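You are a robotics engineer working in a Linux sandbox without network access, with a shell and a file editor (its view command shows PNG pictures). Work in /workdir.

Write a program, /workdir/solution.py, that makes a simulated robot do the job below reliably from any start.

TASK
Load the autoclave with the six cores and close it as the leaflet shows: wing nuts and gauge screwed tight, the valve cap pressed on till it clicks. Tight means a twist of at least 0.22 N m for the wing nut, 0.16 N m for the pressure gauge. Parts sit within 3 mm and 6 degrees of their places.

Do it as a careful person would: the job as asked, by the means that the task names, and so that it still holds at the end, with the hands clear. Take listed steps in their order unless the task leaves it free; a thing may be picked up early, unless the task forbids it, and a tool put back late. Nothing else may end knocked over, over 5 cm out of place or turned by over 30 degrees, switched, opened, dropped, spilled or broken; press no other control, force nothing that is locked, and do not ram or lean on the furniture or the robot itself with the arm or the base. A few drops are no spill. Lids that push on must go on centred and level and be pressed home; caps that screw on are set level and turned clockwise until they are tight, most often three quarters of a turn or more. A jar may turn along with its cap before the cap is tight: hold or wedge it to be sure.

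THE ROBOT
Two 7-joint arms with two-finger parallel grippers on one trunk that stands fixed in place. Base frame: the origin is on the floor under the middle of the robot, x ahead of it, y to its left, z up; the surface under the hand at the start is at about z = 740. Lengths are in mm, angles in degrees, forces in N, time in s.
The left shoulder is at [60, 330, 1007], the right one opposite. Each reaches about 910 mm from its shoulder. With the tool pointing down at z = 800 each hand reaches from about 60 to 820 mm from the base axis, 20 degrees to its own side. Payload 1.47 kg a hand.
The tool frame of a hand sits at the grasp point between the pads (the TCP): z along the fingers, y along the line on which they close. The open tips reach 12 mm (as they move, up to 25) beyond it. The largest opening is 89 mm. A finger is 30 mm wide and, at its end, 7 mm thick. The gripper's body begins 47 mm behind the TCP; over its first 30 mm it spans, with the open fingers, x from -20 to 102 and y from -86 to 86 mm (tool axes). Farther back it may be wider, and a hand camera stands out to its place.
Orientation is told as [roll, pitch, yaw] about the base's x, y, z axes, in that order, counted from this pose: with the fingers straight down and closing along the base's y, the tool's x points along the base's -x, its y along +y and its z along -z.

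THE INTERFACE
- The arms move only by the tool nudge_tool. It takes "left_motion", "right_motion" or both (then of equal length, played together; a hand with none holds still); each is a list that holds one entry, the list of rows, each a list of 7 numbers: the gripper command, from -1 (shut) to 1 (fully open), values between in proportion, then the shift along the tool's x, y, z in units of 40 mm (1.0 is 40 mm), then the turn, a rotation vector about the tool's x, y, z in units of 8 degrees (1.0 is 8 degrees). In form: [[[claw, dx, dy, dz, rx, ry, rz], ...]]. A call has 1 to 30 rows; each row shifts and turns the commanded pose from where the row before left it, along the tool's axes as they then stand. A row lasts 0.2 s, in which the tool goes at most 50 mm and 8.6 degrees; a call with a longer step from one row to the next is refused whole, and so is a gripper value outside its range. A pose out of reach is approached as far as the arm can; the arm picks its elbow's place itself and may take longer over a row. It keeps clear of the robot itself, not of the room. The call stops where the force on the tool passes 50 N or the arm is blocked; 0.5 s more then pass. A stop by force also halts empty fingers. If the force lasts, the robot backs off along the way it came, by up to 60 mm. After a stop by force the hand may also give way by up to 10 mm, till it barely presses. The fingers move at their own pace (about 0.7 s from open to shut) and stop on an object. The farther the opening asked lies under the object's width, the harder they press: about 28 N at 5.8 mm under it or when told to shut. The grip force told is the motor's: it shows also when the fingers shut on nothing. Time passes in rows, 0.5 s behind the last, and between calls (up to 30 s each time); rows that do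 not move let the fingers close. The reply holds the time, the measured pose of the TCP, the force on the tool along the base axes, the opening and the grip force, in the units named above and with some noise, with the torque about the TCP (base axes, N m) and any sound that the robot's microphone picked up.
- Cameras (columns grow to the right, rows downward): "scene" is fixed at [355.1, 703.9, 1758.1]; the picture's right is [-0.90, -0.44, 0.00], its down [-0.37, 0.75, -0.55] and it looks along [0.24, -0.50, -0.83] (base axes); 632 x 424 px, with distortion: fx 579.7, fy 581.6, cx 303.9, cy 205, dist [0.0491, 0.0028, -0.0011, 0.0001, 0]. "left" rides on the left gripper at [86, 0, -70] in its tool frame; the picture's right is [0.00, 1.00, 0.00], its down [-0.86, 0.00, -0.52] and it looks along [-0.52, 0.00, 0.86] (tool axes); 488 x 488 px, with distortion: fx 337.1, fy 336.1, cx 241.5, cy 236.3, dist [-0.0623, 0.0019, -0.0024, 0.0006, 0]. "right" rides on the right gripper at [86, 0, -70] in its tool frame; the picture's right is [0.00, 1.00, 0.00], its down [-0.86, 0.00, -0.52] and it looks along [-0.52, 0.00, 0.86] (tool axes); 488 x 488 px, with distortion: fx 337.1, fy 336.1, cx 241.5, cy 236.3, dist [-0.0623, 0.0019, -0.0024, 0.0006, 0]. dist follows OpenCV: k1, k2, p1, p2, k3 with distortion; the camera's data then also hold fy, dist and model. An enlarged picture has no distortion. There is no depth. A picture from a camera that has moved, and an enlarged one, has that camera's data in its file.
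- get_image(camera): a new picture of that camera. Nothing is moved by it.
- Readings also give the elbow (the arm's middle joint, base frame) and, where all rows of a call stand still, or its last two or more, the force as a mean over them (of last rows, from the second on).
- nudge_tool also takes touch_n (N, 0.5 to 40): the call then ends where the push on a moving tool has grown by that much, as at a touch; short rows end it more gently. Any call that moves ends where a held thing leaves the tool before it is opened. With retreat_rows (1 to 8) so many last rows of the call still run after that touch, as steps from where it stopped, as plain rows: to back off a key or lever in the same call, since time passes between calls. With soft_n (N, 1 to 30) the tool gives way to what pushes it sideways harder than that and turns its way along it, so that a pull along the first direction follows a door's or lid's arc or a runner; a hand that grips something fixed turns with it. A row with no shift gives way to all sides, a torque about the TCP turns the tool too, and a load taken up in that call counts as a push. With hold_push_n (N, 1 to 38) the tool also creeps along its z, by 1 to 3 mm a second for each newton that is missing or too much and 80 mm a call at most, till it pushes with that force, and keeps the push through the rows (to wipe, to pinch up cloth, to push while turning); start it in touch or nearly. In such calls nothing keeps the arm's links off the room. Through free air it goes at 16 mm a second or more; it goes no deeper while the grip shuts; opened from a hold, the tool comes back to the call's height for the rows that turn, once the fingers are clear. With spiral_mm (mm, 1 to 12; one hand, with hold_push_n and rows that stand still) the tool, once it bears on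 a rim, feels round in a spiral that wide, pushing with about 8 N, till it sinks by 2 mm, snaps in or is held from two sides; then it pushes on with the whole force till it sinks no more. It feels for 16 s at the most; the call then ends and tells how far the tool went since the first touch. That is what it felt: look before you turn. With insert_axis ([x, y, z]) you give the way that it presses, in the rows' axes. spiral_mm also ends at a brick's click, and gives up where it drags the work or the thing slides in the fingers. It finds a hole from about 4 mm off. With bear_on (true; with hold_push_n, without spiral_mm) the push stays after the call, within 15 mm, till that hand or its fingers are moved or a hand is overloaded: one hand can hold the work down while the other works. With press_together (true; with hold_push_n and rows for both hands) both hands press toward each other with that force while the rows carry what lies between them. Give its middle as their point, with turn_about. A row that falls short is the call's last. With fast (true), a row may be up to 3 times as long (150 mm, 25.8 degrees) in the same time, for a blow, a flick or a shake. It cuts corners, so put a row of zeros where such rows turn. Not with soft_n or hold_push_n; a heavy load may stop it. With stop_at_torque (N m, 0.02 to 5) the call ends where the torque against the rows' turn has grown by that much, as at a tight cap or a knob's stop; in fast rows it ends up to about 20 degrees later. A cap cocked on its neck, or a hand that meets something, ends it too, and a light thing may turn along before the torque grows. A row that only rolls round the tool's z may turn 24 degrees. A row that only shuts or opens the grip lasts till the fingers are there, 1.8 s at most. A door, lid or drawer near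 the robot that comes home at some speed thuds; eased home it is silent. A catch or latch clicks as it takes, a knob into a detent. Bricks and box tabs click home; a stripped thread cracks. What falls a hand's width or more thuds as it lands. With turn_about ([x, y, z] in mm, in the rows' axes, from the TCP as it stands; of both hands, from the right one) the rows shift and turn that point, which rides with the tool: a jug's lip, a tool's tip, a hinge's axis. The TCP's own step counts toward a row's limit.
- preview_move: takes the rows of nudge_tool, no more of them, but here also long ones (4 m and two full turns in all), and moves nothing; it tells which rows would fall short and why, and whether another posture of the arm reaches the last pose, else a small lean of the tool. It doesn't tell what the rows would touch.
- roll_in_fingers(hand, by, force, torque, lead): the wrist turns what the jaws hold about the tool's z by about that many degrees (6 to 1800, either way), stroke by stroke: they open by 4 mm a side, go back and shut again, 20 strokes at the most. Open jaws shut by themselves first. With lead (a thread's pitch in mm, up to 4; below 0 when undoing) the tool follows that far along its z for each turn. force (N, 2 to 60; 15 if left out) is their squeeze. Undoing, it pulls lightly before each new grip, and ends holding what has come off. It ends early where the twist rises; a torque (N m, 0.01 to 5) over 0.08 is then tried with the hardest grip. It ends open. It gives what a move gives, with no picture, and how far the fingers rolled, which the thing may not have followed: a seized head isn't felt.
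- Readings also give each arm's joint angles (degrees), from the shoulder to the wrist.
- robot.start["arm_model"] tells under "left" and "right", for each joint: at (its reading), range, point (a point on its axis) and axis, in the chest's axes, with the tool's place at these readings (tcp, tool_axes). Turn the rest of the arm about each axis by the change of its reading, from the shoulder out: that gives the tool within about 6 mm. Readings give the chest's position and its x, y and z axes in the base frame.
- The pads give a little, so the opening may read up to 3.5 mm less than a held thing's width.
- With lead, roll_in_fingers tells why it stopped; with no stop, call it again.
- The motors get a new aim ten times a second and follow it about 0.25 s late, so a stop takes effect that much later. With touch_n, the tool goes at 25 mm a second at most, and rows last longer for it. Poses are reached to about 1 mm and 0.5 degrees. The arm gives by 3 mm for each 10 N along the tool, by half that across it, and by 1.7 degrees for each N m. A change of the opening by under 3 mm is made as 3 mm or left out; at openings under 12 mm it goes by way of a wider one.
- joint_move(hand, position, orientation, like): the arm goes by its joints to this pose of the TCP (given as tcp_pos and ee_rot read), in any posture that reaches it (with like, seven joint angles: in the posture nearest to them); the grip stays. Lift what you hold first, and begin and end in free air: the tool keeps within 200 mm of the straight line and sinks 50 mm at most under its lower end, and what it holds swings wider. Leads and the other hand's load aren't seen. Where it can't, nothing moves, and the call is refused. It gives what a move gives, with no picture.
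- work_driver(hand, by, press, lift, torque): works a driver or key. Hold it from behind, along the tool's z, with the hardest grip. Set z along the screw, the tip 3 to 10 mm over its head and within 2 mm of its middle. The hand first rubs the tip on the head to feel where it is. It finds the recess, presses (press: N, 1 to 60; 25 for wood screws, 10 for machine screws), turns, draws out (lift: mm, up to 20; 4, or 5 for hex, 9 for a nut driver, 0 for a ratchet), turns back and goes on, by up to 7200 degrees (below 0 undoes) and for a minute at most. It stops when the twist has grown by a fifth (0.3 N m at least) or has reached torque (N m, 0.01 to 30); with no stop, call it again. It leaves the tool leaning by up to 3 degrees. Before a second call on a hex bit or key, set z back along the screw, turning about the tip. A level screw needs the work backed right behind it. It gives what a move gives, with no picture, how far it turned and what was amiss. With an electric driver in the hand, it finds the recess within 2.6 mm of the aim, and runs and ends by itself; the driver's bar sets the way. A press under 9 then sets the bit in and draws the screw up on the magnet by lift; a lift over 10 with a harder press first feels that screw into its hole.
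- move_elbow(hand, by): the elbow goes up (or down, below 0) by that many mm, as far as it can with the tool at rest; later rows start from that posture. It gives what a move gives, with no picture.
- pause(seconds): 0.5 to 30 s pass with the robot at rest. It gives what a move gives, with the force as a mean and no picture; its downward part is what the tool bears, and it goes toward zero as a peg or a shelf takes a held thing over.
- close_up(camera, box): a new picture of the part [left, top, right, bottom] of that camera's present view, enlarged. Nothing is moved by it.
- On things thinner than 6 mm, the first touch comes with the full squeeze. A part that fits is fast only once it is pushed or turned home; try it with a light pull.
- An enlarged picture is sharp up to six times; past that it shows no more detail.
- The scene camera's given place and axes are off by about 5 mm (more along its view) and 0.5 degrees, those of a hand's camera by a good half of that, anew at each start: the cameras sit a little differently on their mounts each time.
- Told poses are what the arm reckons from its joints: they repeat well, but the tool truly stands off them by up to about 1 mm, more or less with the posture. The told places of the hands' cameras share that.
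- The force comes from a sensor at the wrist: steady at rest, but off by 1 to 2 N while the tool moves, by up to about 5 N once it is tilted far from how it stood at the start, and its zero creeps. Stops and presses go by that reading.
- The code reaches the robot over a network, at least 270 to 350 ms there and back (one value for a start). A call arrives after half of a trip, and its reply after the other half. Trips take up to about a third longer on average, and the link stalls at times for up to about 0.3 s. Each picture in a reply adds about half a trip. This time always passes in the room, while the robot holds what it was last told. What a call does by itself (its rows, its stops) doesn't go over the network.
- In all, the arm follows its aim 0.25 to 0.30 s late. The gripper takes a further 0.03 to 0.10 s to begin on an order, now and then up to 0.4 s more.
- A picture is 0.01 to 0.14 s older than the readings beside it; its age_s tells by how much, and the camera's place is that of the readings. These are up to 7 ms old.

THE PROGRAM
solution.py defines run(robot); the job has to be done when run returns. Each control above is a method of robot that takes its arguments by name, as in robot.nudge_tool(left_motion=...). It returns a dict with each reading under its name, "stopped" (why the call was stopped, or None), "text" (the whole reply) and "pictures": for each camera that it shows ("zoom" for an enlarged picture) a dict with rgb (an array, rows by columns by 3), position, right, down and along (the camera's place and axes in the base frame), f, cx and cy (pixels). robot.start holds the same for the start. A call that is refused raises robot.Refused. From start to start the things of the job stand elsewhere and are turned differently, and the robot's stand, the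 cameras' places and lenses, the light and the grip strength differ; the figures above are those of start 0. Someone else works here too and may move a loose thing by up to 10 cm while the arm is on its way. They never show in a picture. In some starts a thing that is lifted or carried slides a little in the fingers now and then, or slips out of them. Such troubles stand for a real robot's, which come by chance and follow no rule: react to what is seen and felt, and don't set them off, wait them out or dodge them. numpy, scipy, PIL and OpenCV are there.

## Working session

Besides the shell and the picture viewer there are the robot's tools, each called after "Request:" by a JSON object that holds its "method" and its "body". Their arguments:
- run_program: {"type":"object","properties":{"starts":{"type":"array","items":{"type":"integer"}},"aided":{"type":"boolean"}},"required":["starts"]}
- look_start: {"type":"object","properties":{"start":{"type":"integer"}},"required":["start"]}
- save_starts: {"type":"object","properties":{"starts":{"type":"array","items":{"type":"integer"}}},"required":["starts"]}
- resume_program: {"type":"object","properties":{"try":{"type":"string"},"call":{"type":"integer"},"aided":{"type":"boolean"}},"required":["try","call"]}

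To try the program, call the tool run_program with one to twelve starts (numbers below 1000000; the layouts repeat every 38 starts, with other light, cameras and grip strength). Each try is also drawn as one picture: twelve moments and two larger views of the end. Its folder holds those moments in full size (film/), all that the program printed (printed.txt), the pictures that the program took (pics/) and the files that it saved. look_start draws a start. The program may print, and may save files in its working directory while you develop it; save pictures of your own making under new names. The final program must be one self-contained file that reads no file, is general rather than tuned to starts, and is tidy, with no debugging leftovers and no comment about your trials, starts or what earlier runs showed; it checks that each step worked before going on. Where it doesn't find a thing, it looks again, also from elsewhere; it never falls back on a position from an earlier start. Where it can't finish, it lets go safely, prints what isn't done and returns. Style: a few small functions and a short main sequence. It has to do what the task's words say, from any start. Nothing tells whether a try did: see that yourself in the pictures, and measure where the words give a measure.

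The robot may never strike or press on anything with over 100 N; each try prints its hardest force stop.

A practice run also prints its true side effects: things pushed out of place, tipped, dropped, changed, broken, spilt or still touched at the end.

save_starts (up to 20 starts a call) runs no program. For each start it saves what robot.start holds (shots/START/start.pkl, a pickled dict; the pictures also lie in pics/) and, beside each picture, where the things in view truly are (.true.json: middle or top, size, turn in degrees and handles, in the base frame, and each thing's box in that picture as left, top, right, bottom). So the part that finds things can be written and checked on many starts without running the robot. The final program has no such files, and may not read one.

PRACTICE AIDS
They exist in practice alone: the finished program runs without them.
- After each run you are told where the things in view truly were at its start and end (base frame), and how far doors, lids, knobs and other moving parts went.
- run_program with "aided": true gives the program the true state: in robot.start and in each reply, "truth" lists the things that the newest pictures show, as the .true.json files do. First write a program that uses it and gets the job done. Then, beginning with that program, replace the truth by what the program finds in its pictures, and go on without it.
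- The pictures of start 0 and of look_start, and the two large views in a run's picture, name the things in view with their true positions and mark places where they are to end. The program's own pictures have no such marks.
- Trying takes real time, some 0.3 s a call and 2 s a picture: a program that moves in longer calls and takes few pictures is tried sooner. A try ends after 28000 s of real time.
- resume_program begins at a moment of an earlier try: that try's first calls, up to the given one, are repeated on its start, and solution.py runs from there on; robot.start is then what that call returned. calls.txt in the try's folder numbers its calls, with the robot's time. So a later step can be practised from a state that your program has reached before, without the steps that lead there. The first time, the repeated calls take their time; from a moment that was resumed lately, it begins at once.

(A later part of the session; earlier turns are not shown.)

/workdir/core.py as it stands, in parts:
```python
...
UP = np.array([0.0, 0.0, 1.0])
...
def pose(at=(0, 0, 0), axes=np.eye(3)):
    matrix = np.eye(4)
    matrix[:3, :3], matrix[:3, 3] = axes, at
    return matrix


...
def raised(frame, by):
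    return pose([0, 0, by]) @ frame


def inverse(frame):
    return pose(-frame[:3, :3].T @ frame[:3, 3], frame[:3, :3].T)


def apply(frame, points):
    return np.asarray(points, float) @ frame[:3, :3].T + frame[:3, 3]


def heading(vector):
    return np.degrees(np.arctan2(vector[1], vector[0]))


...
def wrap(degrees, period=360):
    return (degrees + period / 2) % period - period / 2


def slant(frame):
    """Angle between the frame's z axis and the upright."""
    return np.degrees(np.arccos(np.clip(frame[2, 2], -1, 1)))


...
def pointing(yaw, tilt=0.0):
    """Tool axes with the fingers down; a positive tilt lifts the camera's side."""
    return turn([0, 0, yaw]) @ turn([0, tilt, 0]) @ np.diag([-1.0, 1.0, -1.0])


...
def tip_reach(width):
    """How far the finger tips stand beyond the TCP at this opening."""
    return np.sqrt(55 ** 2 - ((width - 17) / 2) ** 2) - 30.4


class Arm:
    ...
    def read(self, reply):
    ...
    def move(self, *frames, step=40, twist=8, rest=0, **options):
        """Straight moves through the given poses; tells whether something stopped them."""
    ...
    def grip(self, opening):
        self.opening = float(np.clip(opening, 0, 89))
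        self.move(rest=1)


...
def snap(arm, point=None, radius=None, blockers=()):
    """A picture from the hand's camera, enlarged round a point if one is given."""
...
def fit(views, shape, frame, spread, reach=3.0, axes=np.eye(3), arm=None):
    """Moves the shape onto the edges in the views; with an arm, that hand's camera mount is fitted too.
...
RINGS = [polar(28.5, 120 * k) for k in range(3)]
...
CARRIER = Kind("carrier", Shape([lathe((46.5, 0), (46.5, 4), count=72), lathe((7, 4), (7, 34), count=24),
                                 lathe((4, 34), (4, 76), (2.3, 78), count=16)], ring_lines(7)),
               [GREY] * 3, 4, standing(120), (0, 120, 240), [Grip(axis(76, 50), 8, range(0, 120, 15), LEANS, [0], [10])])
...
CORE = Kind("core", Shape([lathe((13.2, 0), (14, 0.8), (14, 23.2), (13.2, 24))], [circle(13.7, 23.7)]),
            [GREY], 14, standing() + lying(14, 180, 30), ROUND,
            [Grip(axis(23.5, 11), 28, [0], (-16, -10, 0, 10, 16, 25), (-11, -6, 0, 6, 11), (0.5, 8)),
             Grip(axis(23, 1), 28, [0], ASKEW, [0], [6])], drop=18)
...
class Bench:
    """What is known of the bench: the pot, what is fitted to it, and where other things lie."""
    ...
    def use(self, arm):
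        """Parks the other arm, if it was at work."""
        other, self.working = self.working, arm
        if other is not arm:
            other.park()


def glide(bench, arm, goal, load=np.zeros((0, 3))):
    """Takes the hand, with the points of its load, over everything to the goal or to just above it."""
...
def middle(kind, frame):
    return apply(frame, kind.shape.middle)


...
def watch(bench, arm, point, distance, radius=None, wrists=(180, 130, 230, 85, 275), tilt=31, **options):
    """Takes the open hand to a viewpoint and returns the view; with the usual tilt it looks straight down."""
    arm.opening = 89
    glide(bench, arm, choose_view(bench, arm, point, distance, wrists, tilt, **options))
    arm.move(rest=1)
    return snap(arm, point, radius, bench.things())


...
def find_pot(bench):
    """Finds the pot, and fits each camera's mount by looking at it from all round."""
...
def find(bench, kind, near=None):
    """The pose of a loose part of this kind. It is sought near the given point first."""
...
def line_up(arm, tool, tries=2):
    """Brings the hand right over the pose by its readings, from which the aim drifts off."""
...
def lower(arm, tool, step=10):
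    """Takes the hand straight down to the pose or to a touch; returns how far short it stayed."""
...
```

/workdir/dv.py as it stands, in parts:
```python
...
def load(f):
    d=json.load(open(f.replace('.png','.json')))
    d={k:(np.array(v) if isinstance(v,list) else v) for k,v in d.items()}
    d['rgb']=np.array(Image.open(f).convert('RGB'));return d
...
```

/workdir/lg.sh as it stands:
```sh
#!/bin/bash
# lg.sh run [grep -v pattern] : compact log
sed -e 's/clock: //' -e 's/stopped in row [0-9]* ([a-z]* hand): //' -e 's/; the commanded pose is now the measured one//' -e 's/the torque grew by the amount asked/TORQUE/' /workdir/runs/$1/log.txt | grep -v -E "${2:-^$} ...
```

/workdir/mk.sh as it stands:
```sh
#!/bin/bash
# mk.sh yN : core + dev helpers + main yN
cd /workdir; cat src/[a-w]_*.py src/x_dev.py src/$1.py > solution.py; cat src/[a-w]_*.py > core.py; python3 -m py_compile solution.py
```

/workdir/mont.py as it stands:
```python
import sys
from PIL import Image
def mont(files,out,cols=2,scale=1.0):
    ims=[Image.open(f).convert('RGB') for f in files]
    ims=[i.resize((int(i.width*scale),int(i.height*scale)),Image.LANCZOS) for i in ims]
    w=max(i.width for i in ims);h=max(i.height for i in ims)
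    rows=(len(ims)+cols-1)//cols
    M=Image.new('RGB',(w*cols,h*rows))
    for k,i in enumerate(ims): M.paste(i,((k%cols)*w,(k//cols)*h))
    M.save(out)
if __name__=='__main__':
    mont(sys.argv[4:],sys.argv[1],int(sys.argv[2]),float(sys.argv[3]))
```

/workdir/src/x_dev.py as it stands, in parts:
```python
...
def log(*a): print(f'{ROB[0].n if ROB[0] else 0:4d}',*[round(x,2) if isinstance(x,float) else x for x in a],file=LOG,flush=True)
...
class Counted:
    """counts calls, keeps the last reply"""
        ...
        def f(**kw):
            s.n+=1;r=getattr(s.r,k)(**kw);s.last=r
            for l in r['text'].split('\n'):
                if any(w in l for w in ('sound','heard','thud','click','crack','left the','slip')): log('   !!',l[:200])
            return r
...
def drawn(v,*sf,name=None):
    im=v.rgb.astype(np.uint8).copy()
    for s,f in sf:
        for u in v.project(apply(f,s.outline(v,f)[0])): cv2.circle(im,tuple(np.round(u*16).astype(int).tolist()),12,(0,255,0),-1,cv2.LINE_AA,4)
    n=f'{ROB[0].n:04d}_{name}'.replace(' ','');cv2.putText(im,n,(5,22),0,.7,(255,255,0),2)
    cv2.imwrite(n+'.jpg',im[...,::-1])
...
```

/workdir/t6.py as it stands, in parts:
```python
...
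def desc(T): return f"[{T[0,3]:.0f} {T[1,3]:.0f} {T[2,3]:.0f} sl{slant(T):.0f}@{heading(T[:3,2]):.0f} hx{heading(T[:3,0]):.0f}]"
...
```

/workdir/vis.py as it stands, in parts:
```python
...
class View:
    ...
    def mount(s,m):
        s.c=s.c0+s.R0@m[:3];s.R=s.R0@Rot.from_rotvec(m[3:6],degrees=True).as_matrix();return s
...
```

```bash
cd /workdir && ./lg.sh 033_start10 'zzzz' 330 | awk '$1>=911 && $1<=921'; sed -n '912,921p' runs/033_start10/calls.txt | cut -c1-250; ./lg.sh 033_start10 'zzzz' 330 | awk '$1>=514 && $1<=541' | cut -c1-250
```

```text
 911   shut right [514.2 -208.6 769.2 sl144.4@-47 hx-47.2] err [ 0.01  0.1  -0.04] w 37.6 F [-0.14  0.23  0.91] T [ 0.03  0.04 -0.04] 1691.5
 915     firm [2.5 0.1 28.0 sl125.0@-178 hx-89.6] 0.58 slid [2.4 0.1 28.2 sl126.0@-178 hx-89.6] 0.6
 915   in hand [2.4 0.1 28.0 sl125.0@-180 hx-90.0] -> [2.5 0.1 28.0 sl125.0@-178 hx-89.6] 0.58
 916   pot [549.3 -41.2 840.5 sl0.1@-155 hx-0.1] 0.92
 916     off [ 0.69  0.99 30.95]
 917     off end [ 0.09 -0.31 30.95]
 918     miss [-1.41 -7.21  0.25]
 918   set: rise -3.0 gap -2.8 part [500.9 -95.0 864.2 sl0.3@3 hx34.8] goal [502.5 -87.8 866.9 sl0.1@-155 hx34.9] right [512.6 -113.1 882.3 sl124.9@123 hx-54.9] err [0. 0. 0.] w 24.9 F [-10.  -14.4   2. ] T [-0.09 -0.07 -0.13] 1704.7 TOUCH
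 920    !! the held thing left the tool
 920 BLOCKED [-46.9  45.3  69.6 104.9  -0.6  68.1  74.6] right [515.5 -119.2 910.8 sl137.4@124 hx-53.6] err [0. 0. 0.] w 0.0 F [-1.   0.   0.2] T [-0.02 -0.13 -0.1 ] 1707.6 the held thing left the tool
 920 TROUBLE the hand's move was cut short
912 1693.0 s nudge_tool
913 1697.2 s nudge_tool
914 1698.2 s nudge_tool
915 1698.6 s close_up
916 1699.1 s close_up
917 1700.5 s nudge_tool
918 1704.7 s nudge_tool
919 1706.2 s nudge_tool
920 1707.6 s nudge_tool
921 1708.7 s nudge_tool
 514   shut left [363.9 -250.9 776.9 sl179.7@-61 hx28.7] err [ 0.21 -0.1   0.24] w 20.9 F [-0.03  0.4   0.51] T [-0.08  0.02 -0.01] 904.3
 518     firm [6.7 -0.4 20.3 sl178.8@93 hx-178.0] 0.85 slid [6.6 -0.4 20.5 sl178.8@99 hx-179.4] 0.83
 518   in hand [5.9 -0.3 20.3 sl179.7@90 hx179.9] -> [6.7 -0.4 20.3 sl178.8@93 hx-178.0] 0.85
 519   pot [548.5 -39.3 840.4 sl0.1@-56 hx-0.3] 0.93
 519     off [ 1.24 -1.17 31.16]
 520     off end [-0.26  0.13 30.86]
 521     miss [ 0.24  0.13 13.66]
 521   set: rise 5.1 gap 18.8 part [501.9 -85.7 873.2 sl0.2@120 hx-108.4] goal [501.6 -85.7 854.4 sl0.1@-56 hx-108.3] left [499.9 -92.0 893.5 sl178.7@-25 hx73.6] err [0. 0. 0.] w 20.9 F [0.1 0.6 0.1] T [-0.05  0.06 -0.01] 914.5 TOUCH
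 524     firm [6.9 -0.1 20.3 sl178.4@98 hx-173.9] 0.86 slid [6.8 -0.0 20.5 sl178.6@126 hx-177.7] 0.82
 524   in hand [6.7 -0.4 20.3 sl178.8@93 hx-178.0] -> [6.9 -0.1 20.3 sl178.4@98 hx-173.9] 0.86
 525   pot [548.6 -39.7 840.2 sl0.1@-74 hx-0.3] 0.97
 525     off [-2.14  0.52 19.17]
 526     off end [ 0.36  0.32 18.97]
 527     miss [ 0.36  0.32 14.87]
 527   set: rise 5.1 gap 20.0 part [503.3 -85.9 874.2 sl0.3@-20 hx-108.6] goal [501.7 -86.2 854.2 sl0.1@-74 hx-108.3] left [501.5 -92.4 894.5 sl178.7@-21 hx77.5] err [0. 0. 0.] w 20.9 F [-0.1 -0.1  0.3] T [ 0.    0.05 -0.01] 920.4 TOUCH
 530     firm [6.7 -0.0 20.3 sl178.4@104 hx-170.5] 0.83 slid [6.7 -0.0 20.3 sl178.3@121 hx-171.6] 0.79
 530   in hand [6.9 -0.1 20.3 sl178.4@98 hx-173.9] -> [6.7 -0.0 20.3 sl178.4@104 hx-170.5] 0.83
 531   pot [548.4 -39.7 840.1 sl0.1@-84 hx-0.3] 0.96
 531     off [ 2.64  0.18 20.04]
 532     off end [ 0.14 -0.12 19.94]
 533     miss [ 0.14 -0.22 13.34]
 533   set: rise 5.1 gap 18.4 part [500.5 -86.4 872.6 sl0.2@-157 hx-108.3] goal [501.6 -86.1 854.1 sl0.1@-84 hx-108.3] left [498.9 -92.8 892.9 sl178.3@-19 hx81.2] err [0. 0. 0.] w 19.6 F [ 0.   0.4 -0.1] T [-0.08 -0.01 -0.01] 926.3 TOUCH
 536     firm [6.8 -0.3 20.3 sl175.2@95 hx-170.4] 0.33 slid [7.8 0.1 20.0 sl171.5@176 hx-171.1] 0.83
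 536   in hand [6.7 -0.0 20.3 sl178.4@104 hx-170.5] -> [7.8 0.1 20.0 sl171.5@176 hx-171.1] 0.83
 537   pot [548.6 -39.5 840.2 sl0.1@-86 hx-0.3] 0.97
 537     off [-2.24 -3.49 18.56]
 538     off [-0.84 -0.09 18.86]
 539     off end [ 0.66  0.31 18.66]
 540     miss [ 0.26 -0.09 13.76]
 540   set: rise 5.1 gap 18.9 part [502.5 -84.9 873.0 sl0.0@-19 hx-108.5] goal [501.6 -85.9 854.1 sl0.1@-86 hx-108.3] left [501.5 -89.5 893.9 sl171.5@-96 hx80.2] err [0. 0. 0.] w 19.6 F [-0.4  0.   0.5] T [-0.02  0.05 -0.02] 933.6 TOUCH
```

```bash
cd /workdir && rm -f v/a.png; ls runs/033_start10 | grep -E '^09|^05[12]' | tr '\n' ' '; python3 mont.py v/a.png 3 0.66 runs/033_start10/0518_hand_washer.jpg runs/033_start10/052*_hand_washer.jpg runs/033_start10/0632_check_washer.jpg runs/033_start10/091*_hand_wingnut.jpg runs/033_start10/099*_hand_wingnut.jpg runs/033_start10/0669_check_washer.jpg
```

```text
0510_hover_washer.jpg 0518_hand_washer.jpg 0524_hand_washer.jpg 0903_look_wingnut.jpg 0906_hover_wingnut.jpg 0915_hand_wingnut.jpg 0927_none_wingnut.jpg 0935_look_wingnut.jpg 0938_hover_wingnut.jpg 0946_hand_wingnut.jpg 0961_look_wingnut.jpg 0966_hover_wingnut.jpg 0982_look_wingnut.jpg 0985_hover_wingnut.jpg 0993_hand_wingnut.jpg 
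```

View /workdir/v/a.png

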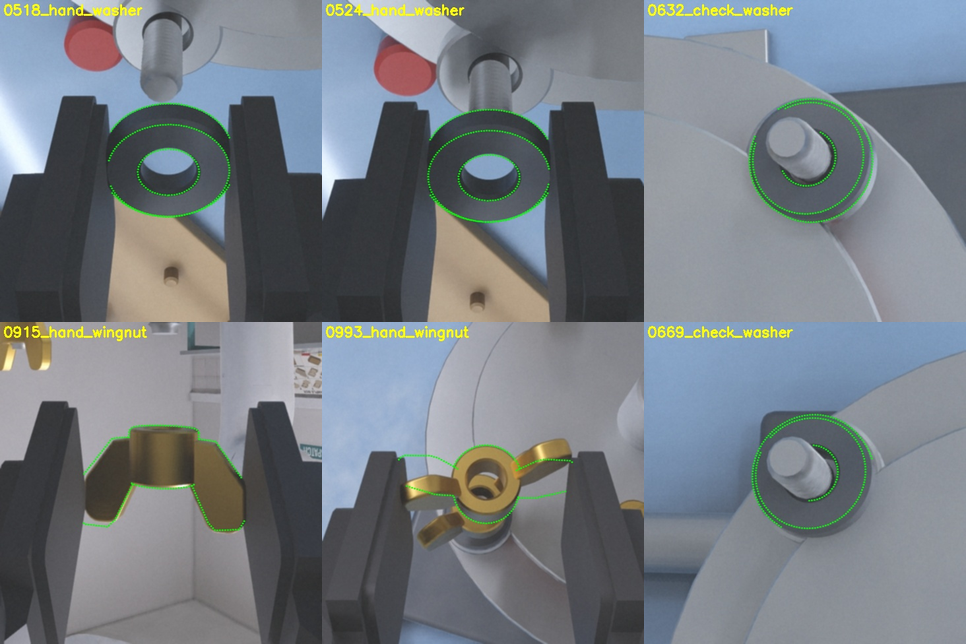

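```bash
cd /workdir && cat > st.py <<'E'
import re,sys,glob
for d in sorted(glob.glob('runs/0*')):
    if int(d[5:8])<int(sys.argv[1]): continue
    try: L=open(d+'/log.txt').read().split('\n')
    except: continue
    out=[];cur=None
    for l in L:
        m=re.search(r'^ *(\d+) plan (\w+( nut| cap)?) (left|right) .*?(direct|relay)',l)
        if m: cur=[m.group(2)[:4]+('' if m.group(5)=='direct' else '*')+m.group(4)[0].upper(),[]];out.append(cur)
        m=re.search(r'set: rise (\S+) gap (\S+)',l)
        if m and cur: cur[1].append(f'{float(m.group(2)):.0f}')
        if 'TROUBLE' in l and cur: cur[1].append('T')
    print(d[5:],' '.join(f"{a}[{','.join(b)}]" for a,b in out))
E
python3 st.py 21
```

```text
021_start0 carrL[] coreR[] coreL[] coreL[] shelL[] coreL[] coreL[] coreR[] sealL[] lidR[] washL[T] washR[T] washL[T]
022_start0 sealL[] lidR[] washL[] washL[T] washL[] washL[] washR[]
023_start0 wingL[]
024_start0 
025_start0 wingL[] gaugR[]
026_start0 wingL[] gaugR[] valv*L[]
027_start0 wingR[] gaugR[] valvL[]
028_start0 wingR[0] wingR[1,T,T,T,T]
029_start1 wingR[T] wingR[4,-0]
029_start11 
030_start3 carrL[-1] coreL[20] coreL[26] coreL[17] shelL[0] coreL[1] coreL[5] coreL[3] sealL[3] lidR[-0] washR[19,18,6] washR[5] washL[19,17,10] washR[6] wingR[7,2,T,T] wingL[T] wingR[T] wingL[15,12,13,16,17,20,26,27,27,30,31,27,30,T]
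030_start4 carrL[-0] coreL[T] coreL[21] coreL[24] coreR[25] shelL[2] coreR[2] coreL[10] coreL[25,T,T,T,T,T]
031_start4 carrL[-0] coreL[12] coreL[10] coreL[12] coreR[28,24,24,24,24,24,24,24,25,24,24,24,24,T] coreR[24,24,24,24,24,24,24,24,24,24,24,24,24,T] coreR[24,24,25,25,25,24,24,24,24,24,24,23,23,T] coreR[25,25,25,25,26,25,26,25,27,23,24,23,23,T] coreR[24,24,24,24,24,24,24,24,24,24,24,24,24,T]
031_start5 carrL[4,4,0] coreR[12] coreL[T] coreL[8,T,T,T,T,T]
032_start12 carrL[-0] coreR[4] coreL[13] coreR[10]
032_start7 carrL[-1] coreL[13] coreL[8] coreR[11]
033_start10 carrL[-0] coreL[8] coreR[10] coreL[9] shelL[1] coreL[4] coreR[2] coreL[2] sealR[2] lidR[-0] washR[3] washR[18,19,4] washL[19,20,18,19,20,6,7,9,6,6,6,6,6] washL[6] wing*R[-1] wingR[-0] wingR[0] wing*R[-1] wingL[T] wingR[-3,T] wing*R[-0] wingL[T] wingR[19,19,19,17]
033_start8 carrL[-0] coreR[10] coreL[12] coreL[7] shelR[0] coreL[2] coreL[1] coreR[1] sealL[3] lidR[25,25,26,25,26,25,26,26,26,26,26,25,26,T] lidR[25,25,25,25,25,25,25,25,26,26,26,25,26,T] lidR[-1] washL[6] washL[4] washL[4] washL[5] wingR[T] wing*R[T] wing*R[T] wing*R[T] wing*R[T]
```

```bash
cd /workdir && for r in 033_start8 033_start10 032_start12 032_start7; do echo == $r; ./lg.sh $r 'twist|stroke|miss \[|inspect|level|  fit|hover|off \[' 250 | awk '/plan core/{n++} n>=1&&n<=3' | grep -E 'plan core|firm|off end|set:|check core|tray|shut' | awk '/plan shelf/{exit} {print}' | sed -e 's/err.*w / w /' -e 's/ F .*//' -e 's/ cost.*direct//' -e 's/ goal.*\(left\|right\)/ /' -e 's/tray .*core in/core in/'| awk '/check core/{c++} {print} c==3&&/core in/{exit}' | awk '!/off end/ {if(o)print o; o=""; print} /off end/{o=$0}' | grep -v -E 'check core' | awk '/firm/{f=1} /set:/{s=1} /core in/{f=0;s=0} !(/off end/ && !s)'; done | cut -c1-190
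```

```text
== 033_start8
 112 plan core right tool [334.0 225.4 779.0 sl170.0@31 hx31.4] in part [15.0 0.0 38.8 sl170.0@-180 hx-180.0]
 121   shut right [335.3 226.3 779.1 sl169.8@31 hx31.4]  w 27.5
 125     firm [7.8 0.2 40.3 sl169.7@-2 hx180.0] 0.67 slid [6.4 -0.0 41.3 sl168.3@0 hx179.3] 0.81
 132   set: rise 16.1 gap 9.8 part [483.0 -17.5 773.8 sl0.4@89 hx-62.8]  [489.5 -30.3 813.0 sl168.7@117 hx116.5]  w 27.5
 139     off end [ 0.3   0.62 10.34]
 147   core in tray [28.32 -0.07  4.  ]
 155 plan core left tool [417.2 368.7 777.4 sl164.0@107 hx106.5] in part [17.1 0.0 37.1 sl164.0@180 hx180.0]
 162   shut left [417.5 367.6 777.9 sl163.8@105 hx106.5]  w 28.0
 167     firm [8.5 -0.3 41.1 sl163.8@1 hx-179.6] 0.56 slid [7.4 -0.5 42.1 sl162.8@2 hx180.0] 0.81
 174   set: rise 16.3 gap 11.7 part [484.5 -66.7 775.8 sl0.1@-83 hx63.0]  [493.4 -49.4 813.8 sl162.9@-120 hx-116.8]  w 28.0
 176     off end [-0.16  0.18 12.56]
 184   core in tray [-15.91  22.71   3.99]
 190 plan core left tool [681.5 138.0 778.5 sl170.0@-72 hx108.3] in part [-15.0 0.0 38.8 sl170.0@0 hx-180.0]
 198   shut left [683.1 137.5 778.8 sl170.5@-72 hx108.3]  w 27.2
 203     firm [-8.3 -0.9 41.1 sl170.4@171 hx178.9] 0.76 slid [-8.4 -0.5 41.0 sl172.4@-173 hx-178.8] 0.88
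 210   set: rise 14.2 gap 7.3 part [526.3 -41.6 771.6 sl0.3@-123 hx-0.8]  [512.5 -40.7 811.1 sl172.3@-5 hx-179.5]  w 27.2
 217     off end [ 0.26 -0.4   8.23]
 225   core in tray [-14.08 -22.95   3.99]
== 033_start10
 112 plan core left tool [718.2 193.2 779.3 sl170.0@-75 hx104.8] in part [-10.0 0.0 39.7 sl170.0@0 hx180.0]
 119   shut left [719.1 192.1 779.7 sl170.2@-74 hx104.7]  w 27.5
 123     firm [-6.1 -0.4 41.2 sl170.1@171 hx178.4] 0.74 slid [-4.9 0.0 40.2 sl168.1@-177 hx-179.2] 0.79
 127     firm [-6.1 -0.0 41.2 sl170.2@171 hx177.4] 0.78 slid [-4.9 0.4 40.2 sl168.2@-177 hx-179.0] 0.82
 135   set: rise 15.7 gap 7.8 part [533.7 -15.3 772.1 sl0.1@-12 hx111.3]  [539.0 -27.2 811.7 sl170.2@118 hx-71.6]  w 27.5
 137     off end [0.09 0.15 8.41]
 145   core in tray [27.9   0.99  3.78]
 151 plan core right tool [344.4 311.7 778.5 sl170.0@134 hx133.8] in part [15.0 0.0 38.8 sl170.0@180 hx180.0]
 162   shut right [346.1 310.8 779.0 sl170.2@132 hx133.9]  w 27.5
 167     firm [8.1 0.7 40.9 sl170.0@-5 hx179.3] 0.61 slid [7.2 0.7 41.4 sl168.9@-5 hx-179.9] 0.82
 175   set: rise 17.1 gap 9.6 part [537.1 -67.5 773.8 sl0.2@-48 hx69.5]  [542.5 -53.5 813.0 sl169.0@-107 hx-110.5]  w 27.5
 177     off end [ 0.24 -0.25 10.32]
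 185   core in tray [-14.54  25.57   4.01]
 193 plan core left tool [701.7 103.1 778.8 sl170.0@30 hx29.7] in part [15.0 0.0 38.8 sl170.0@-180 hx-180.0]
 201   shut left [701.0 102.8 778.8 sl170.3@30 hx29.6]  w 27.9
 205     firm [7.6 -0.9 40.7 sl170.2@-8 hx179.3] 0.75 slid [7.3 -1.1 41.7 sl172.8@-3 hx-178.7] 0.79
 212   set: rise 17.6 gap 9.3 part [578.2 -39.7 773.3 sl0.3@112 hx177.0]  [563.7 -40.4 812.1 sl170.1@3 hx-3.9]  w 27.9
 219     off end [ 0.28 -0.99 10.46]
 227   core in tray [-14.52 -23.47   4.  ]
== 032_start12
 193 plan core right tool [481.5 159.4 779.5 sl170.0@-74 hx-74.2] in part [15.0 0.0 38.8 sl170.0@-180 hx180.0]
 203   shut right [482.7 158.4 781.0 sl170.0@-71 hx-74.4]  w 27.6
 207     firm [9.4 1.2 41.3 sl170.0@-14 hx171.5] 0.45 slid [5.9 0.1 44.8 sl168.5@1 hx178.8] 0.68
 211     firm [6.0 0.2 44.8 sl168.5@1 hx-179.6] 0.77 slid [6.2 0.2 44.4 sl168.4@0 hx179.7] 0.77
 218   set: rise 13.5 gap 4.4 part [535.3 34.6 768.8 sl0.1@-10 hx-63.4]  [541.9 21.2 811.5 sl168.4@117 hx117.0]  w 27.2
 226   core in tray [28.22 -0.1   4.28]
 234 plan core left tool [504.8 364.5 777.1 sl164.0@105 hx104.8] in part [17.1 -0.0 37.1 sl164.0@-180 hx-180.0]
 242   shut left [505.7 364.5 778.0 sl163.7@105 hx104.9]  w 27.6
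 247     firm [5.5 -0.6 41.2 sl163.5@3 hx177.1] 0.59 slid [4.9 -0.7 41.1 sl162.0@4 hx-179.7] 0.82
 254   set: rise 16.3 gap 12.6 part [535.7 -15.3 776.9 sl0.5@-155 hx62.4]  [543.5 -0.1 814.6 sl162.4@-120 hx-117.0]  w 27.6
 256     off end [-0.33 -0.21 13.66]
 264   core in tray [-13.55  23.79   3.99]
 270 plan core right tool [411.4 108.5 778.9 sl170.0@-78 hx102.5] in part [-15.0 0.0 38.8 sl170.0@-0 hx180.0]
 280   shut right [412.1 108.1 778.6 sl170.2@-75 hx102.4]  w 27.6
 284     firm [-9.6 0.5 40.3 sl170.1@-169 hx-177.2] 0.8 slid [-10.2 0.3 40.7 sl172.3@179 hx179.8] 0.87
 291   set: rise 15.8 gap 10.2 part [577.8 9.4 775.1 sl0.2@-76 hx-0.9]  [561.5 9.6 813.2 sl170.1@-8 hx-177.9]  w 27.6
 296     off end [-0.2  -0.23 10.61]
 304   core in tray [-13.44 -25.87   4.  ]
== 032_start7
 204 plan core left tool [722.0 130.8 776.3 sl164.0@30 hx29.5] in part [17.1 -0.0 37.1 sl164.0@-180 hx180.0]
 211   shut left [722.3 129.7 776.2 sl163.6@29 hx29.8]  w 27.7
 215     firm [6.5 -0.5 40.5 sl163.5@-3 hx177.3] 0.64 slid [6.9 -0.6 39.7 sl162.5@-0 hx-178.6] 0.83
 221   set: rise 16.7 gap 13.2 part [534.8 -65.6 777.3 sl0.2@-5 hx60.8]  [543.0 -48.9 813.1 sl162.4@-118 hx-117.9]  w 27.7
 227     off end [-0.16  0.04 13.66]
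 235   core in tray [27.41 -1.01  3.99]
 241 plan core left tool [360.9 312.5 778.0 sl170.0@107 hx106.9] in part [15.0 0.0 38.8 sl170.0@180 hx180.0]
 248   shut left [361.6 312.4 779.0 sl169.9@107 hx106.6]  w 27.7
 252     firm [8.7 1.6 41.2 sl169.6@-12 hx-179.4] 0.68 slid [8.7 1.4 41.7 sl172.3@-6 hx179.8] 0.79
 259   set: rise 14.2 gap 7.6 part [578.0 -42.7 771.7 sl0.7@137 hx179.7]  [563.5 -41.4 811.7 sl171.9@2 hx-0.6]  w 27.7
 261     off end [-0.3   0.02  8.47]
 269   core in tray [-14.76  24.41   4.  ]
 277 plan core right tool [497.9 201.2 778.0 sl170.0@30 hx29.8] in part [15.0 0.0 38.8 sl170.0@180 hx-180.0]
 286   shut right [497.6 201.2 777.9 sl170.0@30 hx29.9]  w 27.7
 290     firm [7.8 0.1 40.4 sl169.9@-6 hx179.9] 0.61 slid [7.8 0.0 39.9 sl168.5@1 hx179.6] 0.75
 297   set: rise 15.2 gap 10.8 part [536.6 -15.6 775.0 sl0.1@-6 hx-65.5]  [542.8 -29.9 812.6 sl168.5@113 hx114.1]  w 27.7
 304     off end [-0.04 -0.78 11.67]
 312   core in tray [-13.92 -24.67   4.  ]
```

```bash
cd /workdir && python3 -c "
import json
t=json.load(open('shots/8/pics/000_scene.true.json')) if __import__('os').path.exists('shots/8/pics/000_scene.true.json') else None
print(str(t)[:1500])"; ls shots/8 shots/8/pics; ./lg.sh 033_start10 'zzz' 200 | grep -E 'tray|check shelf' ; ./lg.sh 033_start8 'zzz' 200 | grep -E 'tray|check shelf'; cat src/y10.py; tail -30 runs/033_start10/printed.txt | cut -c1-300
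```

```text
{'time_s': 0.0, 'things': [{'name': 'lower carrier', 'centre': [585.0, 128.0, 779.0], 'size': [93.0, 93.0, 78.0], 'yaw': 3.0, 'tilt': 0, 'foot_top_z': [740.0, 818.0]}, {'name': 'core shelf', 'centre': [386.0, 127.0, 754.0], 'size': [93.0, 93.0, 28.0], 'yaw': 115.0, 'tilt': 0, 'foot_top_z': [740.0, 768.0], 'box': [221, 203, 260, 222]}, {'name': 'concrete core', 'centre': [347.0, 234.0, 752.0], 'size': [28.0, 28.0, 24.0], 'yaw': 177.0, 'tilt': 0, 'foot_top_z': [740.0, 764.0], 'box': [212, 190, 223, 203]}, {'name': 'concrete core', 'centre': [472.0, 251.0, 752.0], 'size': [28.0, 28.0, 24.0], 'yaw': -65.0, 'tilt': 0, 'foot_top_z': [740.0, 764.0], 'box': [257, 182, 268, 194]}, {'name': 'concrete core', 'centre': [401.0, 302.0, 752.0], 'size': [28.0, 28.0, 24.0], 'yaw': -17.0, 'tilt': 0, 'foot_top_z': [740.0, 764.0], 'box': [227, 179, 238, 191]}, {'name': 'concrete core', 'centre': [413.0, 386.0, 752.0], 'size': [28.0, 28.0, 24.0], 'yaw': -114.0, 'tilt': 0, 'foot_top_z': [740.0, 764.0], 'box': [226, 169, 235, 179]}, {'name': 'concrete core', 'centre': [687.0, 124.0, 752.0], 'size': [28.0, 28.0, 24.0], 'yaw': 30.0, 'tilt': 0, 'foot_top_z': [740.0, 764.0], 'box': [350, 189, 361, 202]}, {'name': 'concrete core', 'centre': [335.0, 314.0, 752.0], 'size': [28.0, 28.0, 24.0], 'yaw': -166.0, 'tilt': 0, 'foot_top_z': [740.0, 764.0], 'box': [202, 180, 213, 192]}, {'name': 'red seal', 'centre': [649.0, 373.0, 744.0], 'size': [118.0, 118.0, 8.0], 'yaw': -89.0, 'tilt': 0, 'foot_top_z': [740.0, 
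shots/8:
pics
start.pkl

shots/8/pics:
000_left.json
000_left.png
000_left.true.json
000_right.json
000_right.png
000_right.true.json
000_scene.json
000_scene.png
000_scene.true.json
 145   tray [1.2 -1.3 -80.0 sl0.1@72 hx121.4] -> [1.3 -1.3 -80.0 sl0.1@83 hx121.9] 0.74 core in tray [27.9   0.99  3.78]
 185   tray [1.3 -1.3 -80.0 sl0.1@83 hx121.9] -> [1.2 -1.2 -80.0 sl0.0@88 hx121.2] 0.67 core in tray [-14.54  25.57   4.01]
 227   tray [1.2 -1.2 -80.0 sl0.0@88 hx121.2] -> [1.1 -1.4 -80.0 sl0.1@100 hx121.6] 0.79 core in tray [-14.52 -23.47   4.  ]
 262   check shelf [548.2 -40.7 792.7 sl0.1@-123 hx-0.4] goal [548.7 -39.2 792.7 sl0.1@-122 hx-0.3] 0.72
 295   tray [0.3 -2.4 -47.1 sl0.1@58 hx-0.1] -> [0.5 -2.5 -47.1 sl0.1@56 hx-1.2] 0.78 core in tray [27.09  0.6   2.78]
 328   tray [0.5 -2.5 -47.1 sl0.1@56 hx-1.2] -> [1.1 -2.3 -47.1 sl0.1@56 hx-3.7] 0.69 core in tray [-13.84  25.62   3.01]
 360   tray [1.1 -2.3 -47.1 sl0.1@56 hx-3.7] -> [1.3 -2.2 -47.1 sl0.1@56 hx-4.3] 0.66 core in tray [-13.06 -23.67   3.  ]
 147   tray [0.2 -1.4 -80.0 sl0.1@-174 hx121.9] -> [0.1 -1.3 -80.0 sl0.1@-175 hx121.9] 0.82 core in tray [28.32 -0.07  4.  ]
 184   tray [0.1 -1.3 -80.0 sl0.1@-175 hx121.9] -> [0.2 -1.2 -80.0 sl0.1@-179 hx121.3] 0.72 core in tray [-15.91  22.71   3.99]
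 225   tray [0.2 -1.2 -80.0 sl0.1@-179 hx121.3] -> [-0.0 -1.4 -80.0 sl0.1@178 hx122.1] 0.8 core in tray [-14.08 -22.95   3.99]
 257   check shelf [497.6 -41.0 793.9 sl0.1@23 hx-119.5] goal [497.9 -41.9 793.9 sl0.1@14 hx-120.0] 0.68
 289   tray [-0.3 -0.5 -46.0 sl0.1@-166 hx-119.5] -> [-0.6 -0.7 -46.0 sl0.0@-153 hx-120.3] 0.67 core in tray [28.77 -0.02  3.  ]
 320   tray [-0.6 -0.7 -46.0 sl0.0@-153 hx-120.3] -> [-0.6 -1.0 -46.0 sl0.0@-130 hx-120.5] 0.65 core in tray [-13.07  24.54   3.01]
 351   tray [-0.6 -1.0 -46.0 sl0.0@-130 hx-120.5] -> [-0.5 -1.3 -46.0 sl0.0@-114 hx-120.4] 0.7 core in tray [-13.93 -24.38   3.  ]


def run(robot):
    robot=Counted(robot);bench=Bench(robot)
    try:
        find_pot(bench)
        for near in (bench.pot[:3,3]+([108,54,0] if bench.pot[1,3]>0 else [-113,-23,0]),np.array([600,-350,740.])):
          try:
            f=find(bench,NUT,near);drag(bench,NUT,f);let_go(bench.working);find(bench,NUT,bench.working.pose[:3,3])
          except Trouble as t: log('TROUBLE',t);let_go(bench.working)
        survey(bench)
        carrier = load_tray(bench, CARRIER, pose(-80 * UP), 4)
    except Lost as e:
        log('LOST',e);print('LOST',e)
    nuts.append(persist(install, bench, NUT, pose(stud + 26.5 * UP) @ ANY_TURN))
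                ~~~~~~~^^^^^^^^^^^^^^^^^^^^^^^^^^^^^^^^^^^^^^^^^^^^^^^^^^^^^^^^
  File "solution.py", line 1160, in persist
    return step(bench, kind, *details)
  File "solution.py", line 1173, in install
    goal, seated = carry(bench, kind, find(bench, kind, bench.near), bench.pot @ seats)
                   ~~~~~^^^^^^^^^^^^^^^^^^^^^^^^^^^^^^^^^^^^^^^^^^^^^^^^^^^^^^^^^^^^^^^
  File "solution.py", line 1028, in carry
    glide(bench, arm, source, apply(held, kind.shape.corners))
    ~~~~~^^^^^^^^^^^^^^^^^^^^^^^^^^^^^^^^^^^^^^^^^^^^^^^^^^^^^
  File "solution.py", line 631, in glide
    arm.park()
    ~~~~~~~~^^
  File "solution.py", line 183, in park
    self.travel(pose([330, 480 * side, 1020], pointing(180 + 30 * side)))
    ~~~~~~~~~~~^^^^^^^^^^^^^^^^^^^^^^^^^^^^^^^^^^^^^^^^^^^^^^^^^^^^^^^^^^
  File "solution.py", line 144, in travel
    self.read(self.robot.joint_move(hand=self.name, position=frame[:3, 3].tolist(), orientation=angles.tolist(),
              ~~~~~~~~~~~~~~~~~~~~~^^^^^^^^^^^^^^^^^^^^^^^^^^^^^^^^^^^^^^^^^^^^^^^^^^^^^^^^^^^^^^^^^^^^^^^^^^^^^
                                    like=self.solve(frame)[0][0].tolist()))
                                    ^^^^^^^^^^^^^^^^^^^^^^^^^^^^^^^^^^^^^^
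  File "solution.py", line 1224, in f
    s.n+=1;r=getattr(s.r,k)(**kw);s.last=r
             ~~~~~~~~~~~~~~^^^^^^
           ~~~~~~~~~~~~^^
Refused: it found no way there; nothing moved
```

```bash
cd /workdir && for r in 033_start8 033_start10 032_start12 032_start7 031_start4; do echo == $r; ./lg.sh $r 'twist|stroke|inspect|level' 250 | awk '/calibrated/{print} /plan carrier/{n=1} n==1{print} /check carrier/{exit}' | sed -e 's/err.*w / w /' -e 's/ cost.*direct//' -e 's/ T \[.*//' | grep -v -E 'in hand|off \[|hover' | cut -c1-220; done
```

```text
== 033_start8
  53 calibrated right [498.0 -40.5 839.9 sl0.1@30 hx-0.0] 0.88 [1.4 -0.7 -3.2 sl0.2@9 hx0.2]
  75 calibrated left [498.1 -41.1 839.9 sl0.1@6 hx-0.3] 0.89 [1.7 3.2 -3.4 sl0.3@-23 hx0.2]
  81 plan carrier left tool [584.8 127.1 817.0 sl180.0@0 hx-87.9] in part [0.0 0.0 77.4 sl180.0@0 hx-180.0]
  86     off end [-0.36 -0.51 36.67]
  88     miss [-0.16 -0.81  0.07]
  89   shut left [584.6 126.6 816.5 sl179.6@78 hx-88.0]  w 8.0 F [-0.15 -0.07  0.16]
  93     firm [-0.7 0.6 76.6 sl179.5@168 hx-179.1] 0.73 slid [-1.2 0.4 77.5 sl179.6@132 hx-178.8] 0.75
  94   pot [498.1 -41.1 840.2 sl0.2@-8 hx-0.2] 0.86
  96     off end [ 0.61 -0.23 96.51]
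  98     miss [-0.69 -0.23  2.71]
  98   set: rise -3.0 gap -0.3 part [497.1 -41.4 759.9 sl0.2@16 hx120.2] goal [497.9 -41.0 760.2 sl0.2@-8 hx119.8] left [498.7 -42.0 836.5 sl179.4@152 hx-58.9]  w 8.0 F [-0.3  0.3 -1.8]
 106   pot [497.7 -40.2 839.9 sl0.1@6 hx-0.3] 0.88
 106   check carrier [497.7 -41.6 759.9 sl0.1@8 hx121.6] goal [497.5 -40.2 759.9 sl0.1@6 hx119.7] 0.85
== 033_start10
  53 calibrated right [549.2 -40.8 840.1 sl0.0@-112 hx-0.2] 0.86 [0.1 -0.5 0.8 sl0.3@-118 hx-0.0]
  75 calibrated left [548.2 -39.0 840.1 sl0.1@-105 hx-0.3] 0.86 [3.2 2.7 1.3 sl0.4@-102 hx0.1]
  81 plan carrier left tool [617.2 145.6 817.2 sl180.0@0 hx-50.5] in part [0.0 0.0 77.4 sl180.0@0 hx-180.0]
  86     off end [-0.21  0.53 36.35]
  88     miss [-0.01  0.33 -0.35]
  89   shut left [616.6 145.9 817.3 sl179.6@-36 hx-50.1]  w 7.9 F [-0.09  0.07  0.51]
  93     firm [0.4 -0.5 77.4 sl179.6@26 hx-178.9] 0.72 slid [0.4 -0.5 77.6 sl179.3@152 hx-178.8] 0.76
  94   pot [548.0 -39.3 840.2 sl0.1@-96 hx-0.3] 0.86
  96     off end [ 0.78 -0.44 97.03]
  98     miss [ 0.98 -0.94  2.93]
  98   set: rise -3.0 gap -0.1 part [548.7 -40.2 760.1 sl0.3@-2 hx119.7] goal [548.0 -39.1 760.2 sl0.1@-96 hx119.7] left [548.4 -39.6 837.5 sl179.6@-123 hx-59.2]  w 7.9 F [ 0.   0.1 -1.6]
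 106   pot [547.4 -38.8 840.1 sl0.1@-109 hx-0.3] 0.89
 106   check carrier [548.6 -40.0 760.1 sl0.1@-116 hx121.0] goal [547.4 -38.7 760.1 sl0.1@-109 hx119.7] 0.84
== 032_start12
  53 calibrated right [548.9 9.3 840.1 sl0.1@67 hx0.3] 0.87 [-0.5 -1.5 -4.3 sl0.2@26 hx-0.0]
  75 calibrated left [548.6 10.0 840.1 sl0.1@-1 hx0.1] 0.85 [0.5 1.6 2.6 sl0.1@-74 hx-0.1]
 163 plan carrier left tool [656.6 174.2 817.2 sl180.0@0 hx-97.9] in part [0.0 0.0 77.4 sl180.0@0 hx-180.0]
 168     off end [ 0.2   0.39 36.12]
 170     miss [ 0.6   0.19 -0.38]
 171   shut left [657.2 174.7 817.1 sl179.8@-98 hx-97.8]  w 8.0 F [-0.74  0.19  0.54]
 175     firm [0.7 -0.6 77.2 sl179.6@71 hx-179.3] 0.76 slid [0.7 -0.6 77.4 sl179.5@120 hx-179.3] 0.79
 176   pot [548.7 10.1 840.3 sl0.1@-22 hx0.2] 0.83
 177     off end [ 0.03  0.16 97.73]
 179     miss [-0.57 -0.34  2.83]
 179   set: rise -3.0 gap -0.2 part [548.0 10.0 760.2 sl0.2@-62 hx120.3] goal [548.6 10.1 760.3 sl0.1@-22 hx120.2] left [547.6 10.5 837.4 sl179.6@-163 hx-59.0]  w 8.0 F [-0.6  0.3 -1.4]
 187   pot [549.0 10.4 840.5 sl0.1@5 hx0.2] 0.9
 187   check carrier [549.4 9.6 760.5 sl0.1@22 hx121.5] goal [548.9 10.4 760.5 sl0.1@5 hx120.2] 0.86
== 032_start7
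  53 calibrated right [548.4 -40.5 839.9 sl0.0@46 hx-0.2] 0.91 [4.4 1.4 3.2 sl0.3@74 hx0.1]
  75 calibrated left [548.4 -41.4 839.9 sl0.1@7 hx-0.3] 0.87 [-0.8 -0.6 -3.1 sl0.3@-85 hx0.1]
 166 plan carrier left tool [614.7 100.0 816.7 sl180.0@0 hx33.1] in part [0.0 0.0 77.4 sl180.0@0 hx180.0]
 171     off end [ 0.1  -0.5  36.79]
 173     miss [ 0.2  -0.2  -0.11]
 174   shut left [614.5 98.7 817.2 sl179.7@-102 hx32.8]  w 8.1 F [ 0.25 -0.09  0.43]
 178     firm [-0.2 1.0 77.7 sl179.5@-124 hx177.2] 0.69 slid [0.1 1.0 77.3 sl179.1@-154 hx177.2] 0.71
 179   pot [548.5 -41.2 840.2 sl0.1@25 hx-0.4] 0.81
 182     firm [1.8 0.3 77.7 sl179.7@165 hx179.6] 0.73 slid [2.0 0.2 77.5 sl179.2@168 hx179.6] 0.74
 183   pot [548.2 -41.3 840.0 sl0.1@8 hx-0.2] 0.84
 186     firm [-0.3 0.6 77.7 sl179.4@-124 hx176.9] 0.67 slid [-0.2 0.7 77.6 sl179.1@-141 hx176.8] 0.68
 187   pot [548.5 -41.0 840.3 sl0.2@23 hx-0.4] 0.84
 188     off end [ 0.02 -0.18 97.31]
 190     miss [-0.68 -0.48  2.11]
 190   set: rise -3.0 gap -0.9 part [548.3 -41.7 759.4 sl0.3@151 hx-120.1] goal [548.5 -41.1 760.3 sl0.1@28 hx-120.4] left [548.4 -40.9 837.1 sl179.6@-157 hx56.8]  w 8.1 F [-0.1 -0.1 -1.7]
 198   pot [547.9 -40.7 839.8 sl0.2@26 hx-0.4] 0.89
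 198   check carrier [548.9 -40.9 759.8 sl0.1@23 hx-121.5] goal [548.0 -40.8 759.7 sl0.1@32 hx-120.5] 0.86
== 031_start4
  50 calibrated right [598.0 10.1 840.0 sl0.1@-52 hx0.1] 0.85 [-1.1 1.8 -0.4 sl0.4@-45 hx-0.1]
  69 calibrated left [598.4 9.9 840.0 sl0.1@-48 hx0.5] 0.87 [-4.3 2.5 -2.3 sl0.1@159 hx-0.3]
  75 plan carrier left tool [734.4 130.0 817.3 sl180.0@0 hx-115.9] in part [0.0 0.0 77.4 sl180.0@0 hx180.0]
  81     miss [0.01 0.42 0.61]
  82   shut left [734.9 130.6 817.5 sl179.7@64 hx-115.9]  w 8.1 F [ 0.31 -0.25  0.19]
  86     firm [0.2 1.0 77.5 sl179.4@122 hx178.7] 0.76 slid [0.5 1.0 77.0 sl179.0@148 hx178.9] 0.8
  87   pot [598.6 10.1 840.3 sl0.2@-32 hx0.5] 0.78
  91     miss [-0.09 -0.03  2.82]
  91   set: rise -3.0 gap -0.2 part [597.8 10.1 760.1 sl0.5@2 hx-119.4] goal [598.4 10.2 760.3 sl0.2@-32 hx-119.5] left [597.2 11.2 837.6 sl179.4@-111 hx59.3]  w 8.1 F [-0.3 -0.2 -1.9]
  99   pot [598.3 10.3 840.5 sl0.1@-22 hx0.6] 0.88
  99   check carrier [598.2 10.7 760.3 sl0.5@126 hx-120.5] goal [598.1 10.3 760.5 sl0.1@-22 hx-119.4] 0.85
```

```bash
cd /workdir && rm -f v/a.png; python3 mont.py v/a.png 2 1.0 runs/033_start8/0093_hand_carrier.jpg runs/033_start8/0106_check_carrier.jpg runs/033_start8/0167_hand_core.jpg runs/033_start8/0184_check_core.jpg; ls runs/033_start8/pics | head -20; ls runs/033_start8/pics | wc -l
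```

```text
000_left.json
000_left.png
000_right.json
000_right.png
000_scene.json
000_scene.png
005_zoom.json
005_zoom.png
009_zoom.json
009_zoom.png
013_zoom.json
013_zoom.png
016_zoom.json
016_zoom.png
020_zoom.json
020_zoom.png
025_zoom.json
025_zoom.png
029_zoom.json
029_zoom.png
400
```

View /workdir/v/a.png

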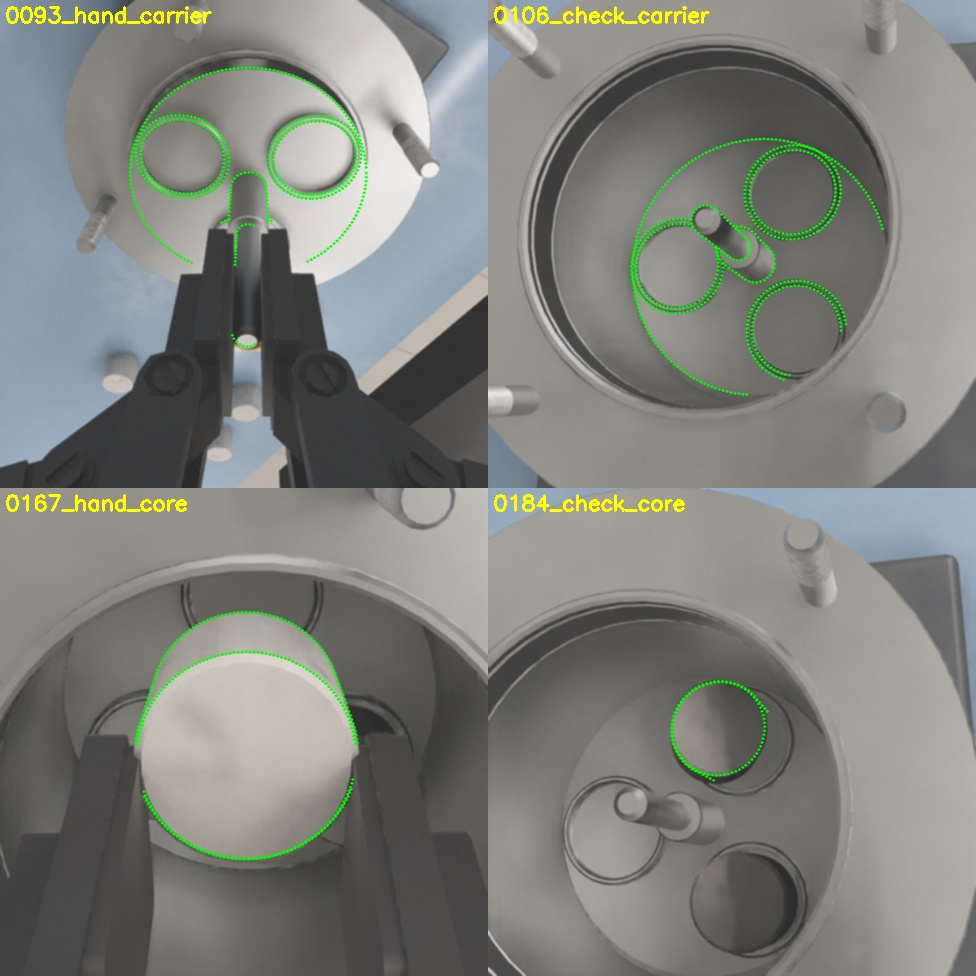

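```bash
cd /workdir
cat > src/y11.py <<'E'


def truth_near(robot,name,point):
    c=[t for t in robot.last.get('truth',[]) if name in t['name']]
    t=min(c,key=lambda t:np.linalg.norm(np.array(t['centre'])[:2]-point[:2]),default=None)
    return t and (t['centre'],t['tilt'],t['yaw'],t['foot_top_z'])

def run(robot):
    robot=Counted(robot);bench=Bench(robot)
    find_pot(bench)
    tray=find(bench,CARRIER);arm=bench.working;log('mount',arm.name,arm.mount.tolist())
    for dist,wrist,tilt in ((150,180,31),(150,90,-15),(150,140,-15),(150,220,-15),(150,270,-15),(150,180,0),(150,110,10),(150,250,10)):
        v=watch(bench,arm,apply(tray,[0,0,6]),dist,55,(wrist,),tilt);f,s=fit([v],CARRIER.shape,tray,(2,2,2,.1,.1,3))
        log('calib',desc(f),s,truth_near(robot,'carrier',tray[:3,3]),desc(arm.pose))
    core=find(bench,CORE,tray[:3,3]+[-150,100,0])
    ring=min(RINGS,key=lambda r:np.linalg.norm(apply(tray,r)-arm.shoulder))
    out=heading(apply(tray,ring)-tray[:3,3]);bear=heading(tray[:3,3]-arm.shoulder)
    yaw=min((out,out+180),key=lambda y:abs(wrap(y-bear-180)))
    bench.use(arm)
    def over(p,y,depth): return pose([p[0],p[1],p[2]+24-depth+tip_reach(28)],pointing(y))
    first=True
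    for drop,off in [(5,0),(5,1.5),(5,-1.5),(5,2),(5,-2),(5,2.5),(5,-2.5),(5,3),(5,-3),(10,1.5),(10,-1.5),(10,2),(10,-2),(10,2.5),(10,-2.5),(10,3),(10,-3),(5,4),(10,0)]:
        arm.opening=36
        tool=over(core[:3,3],heading(core[:3,3]-arm.shoulder)+180 if first else yaw,4.5)
        if first: glide(bench,arm,tool)
        else: arm.move(raised(tool,15))
        lower(arm,tool);arm.grip(0);held=inverse(arm.pose)@pose(core[:3,3]);w=arm.width
        goal=over(apply(tray,ring+4*UP),yaw,4.5)
        arm.move(raised(arm.aim,25),step=10)
        if first: glide(bench,arm,goal,apply(held,CORE.shape.corners));first=False
        arm.move(raised(goal,20),rest=1)
        v=snap(arm,middle(CORE,arm.pose@held),35);f,s=fit([v],CORE.shape,arm.pose@held,(1.5,1,3,2,6,.01),4,arm.pose[:3,:3])
        log('hand w',w,desc(held),'->',desc(inverse(arm.pose)@f),s,'mid',middle(CORE,f),truth_near(robot,'concrete',f[:3,3]))
        held=inverse(arm.pose)@f
        target=apply(tray,ring+(4+drop)*UP)+off*goal[:3,1]
        tool=pose(target-(goal@held)[:3,3])@goal
        arm.move(tool,step=5);line_up(arm,tool,4);was=(arm.pose@held)[:3,3]-apply(tray,ring+4*UP)
        arm.grip(arm.width+5);arm.move(raised(arm.aim,20),step=5)
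        arm.opening=89;arm.move(raised(arm.aim,35),rest=1)
        v=snap(arm,apply(tray,ring+15*UP),45)
        t=truth_near(robot,'concrete',apply(tray,ring))
        core,s=max((fit([v],CORE.shape,pose(apply(tray,ring+z*UP)),(2,2,.3,6,6,.01),4) for z in (4,5.5,7)),key=lambda e:e[1])
        drawn(v,(CORE.shape,core),name='drop')
        log('DROP',drop,off,'was',was@goal[:3,:3],'seen',(core[:3,3]-apply(tray,ring+4*UP))@goal[:3,:3],round(slant(core),1),round(s,2),'truth',t,truth_near(robot,'carrier',tray[:3,3])[::2])
        core=pose(apply(core,[0,0,22])-22*UP)
        if t[1]>30: break
E
./mk.sh y11
```

```text
(no output)
```

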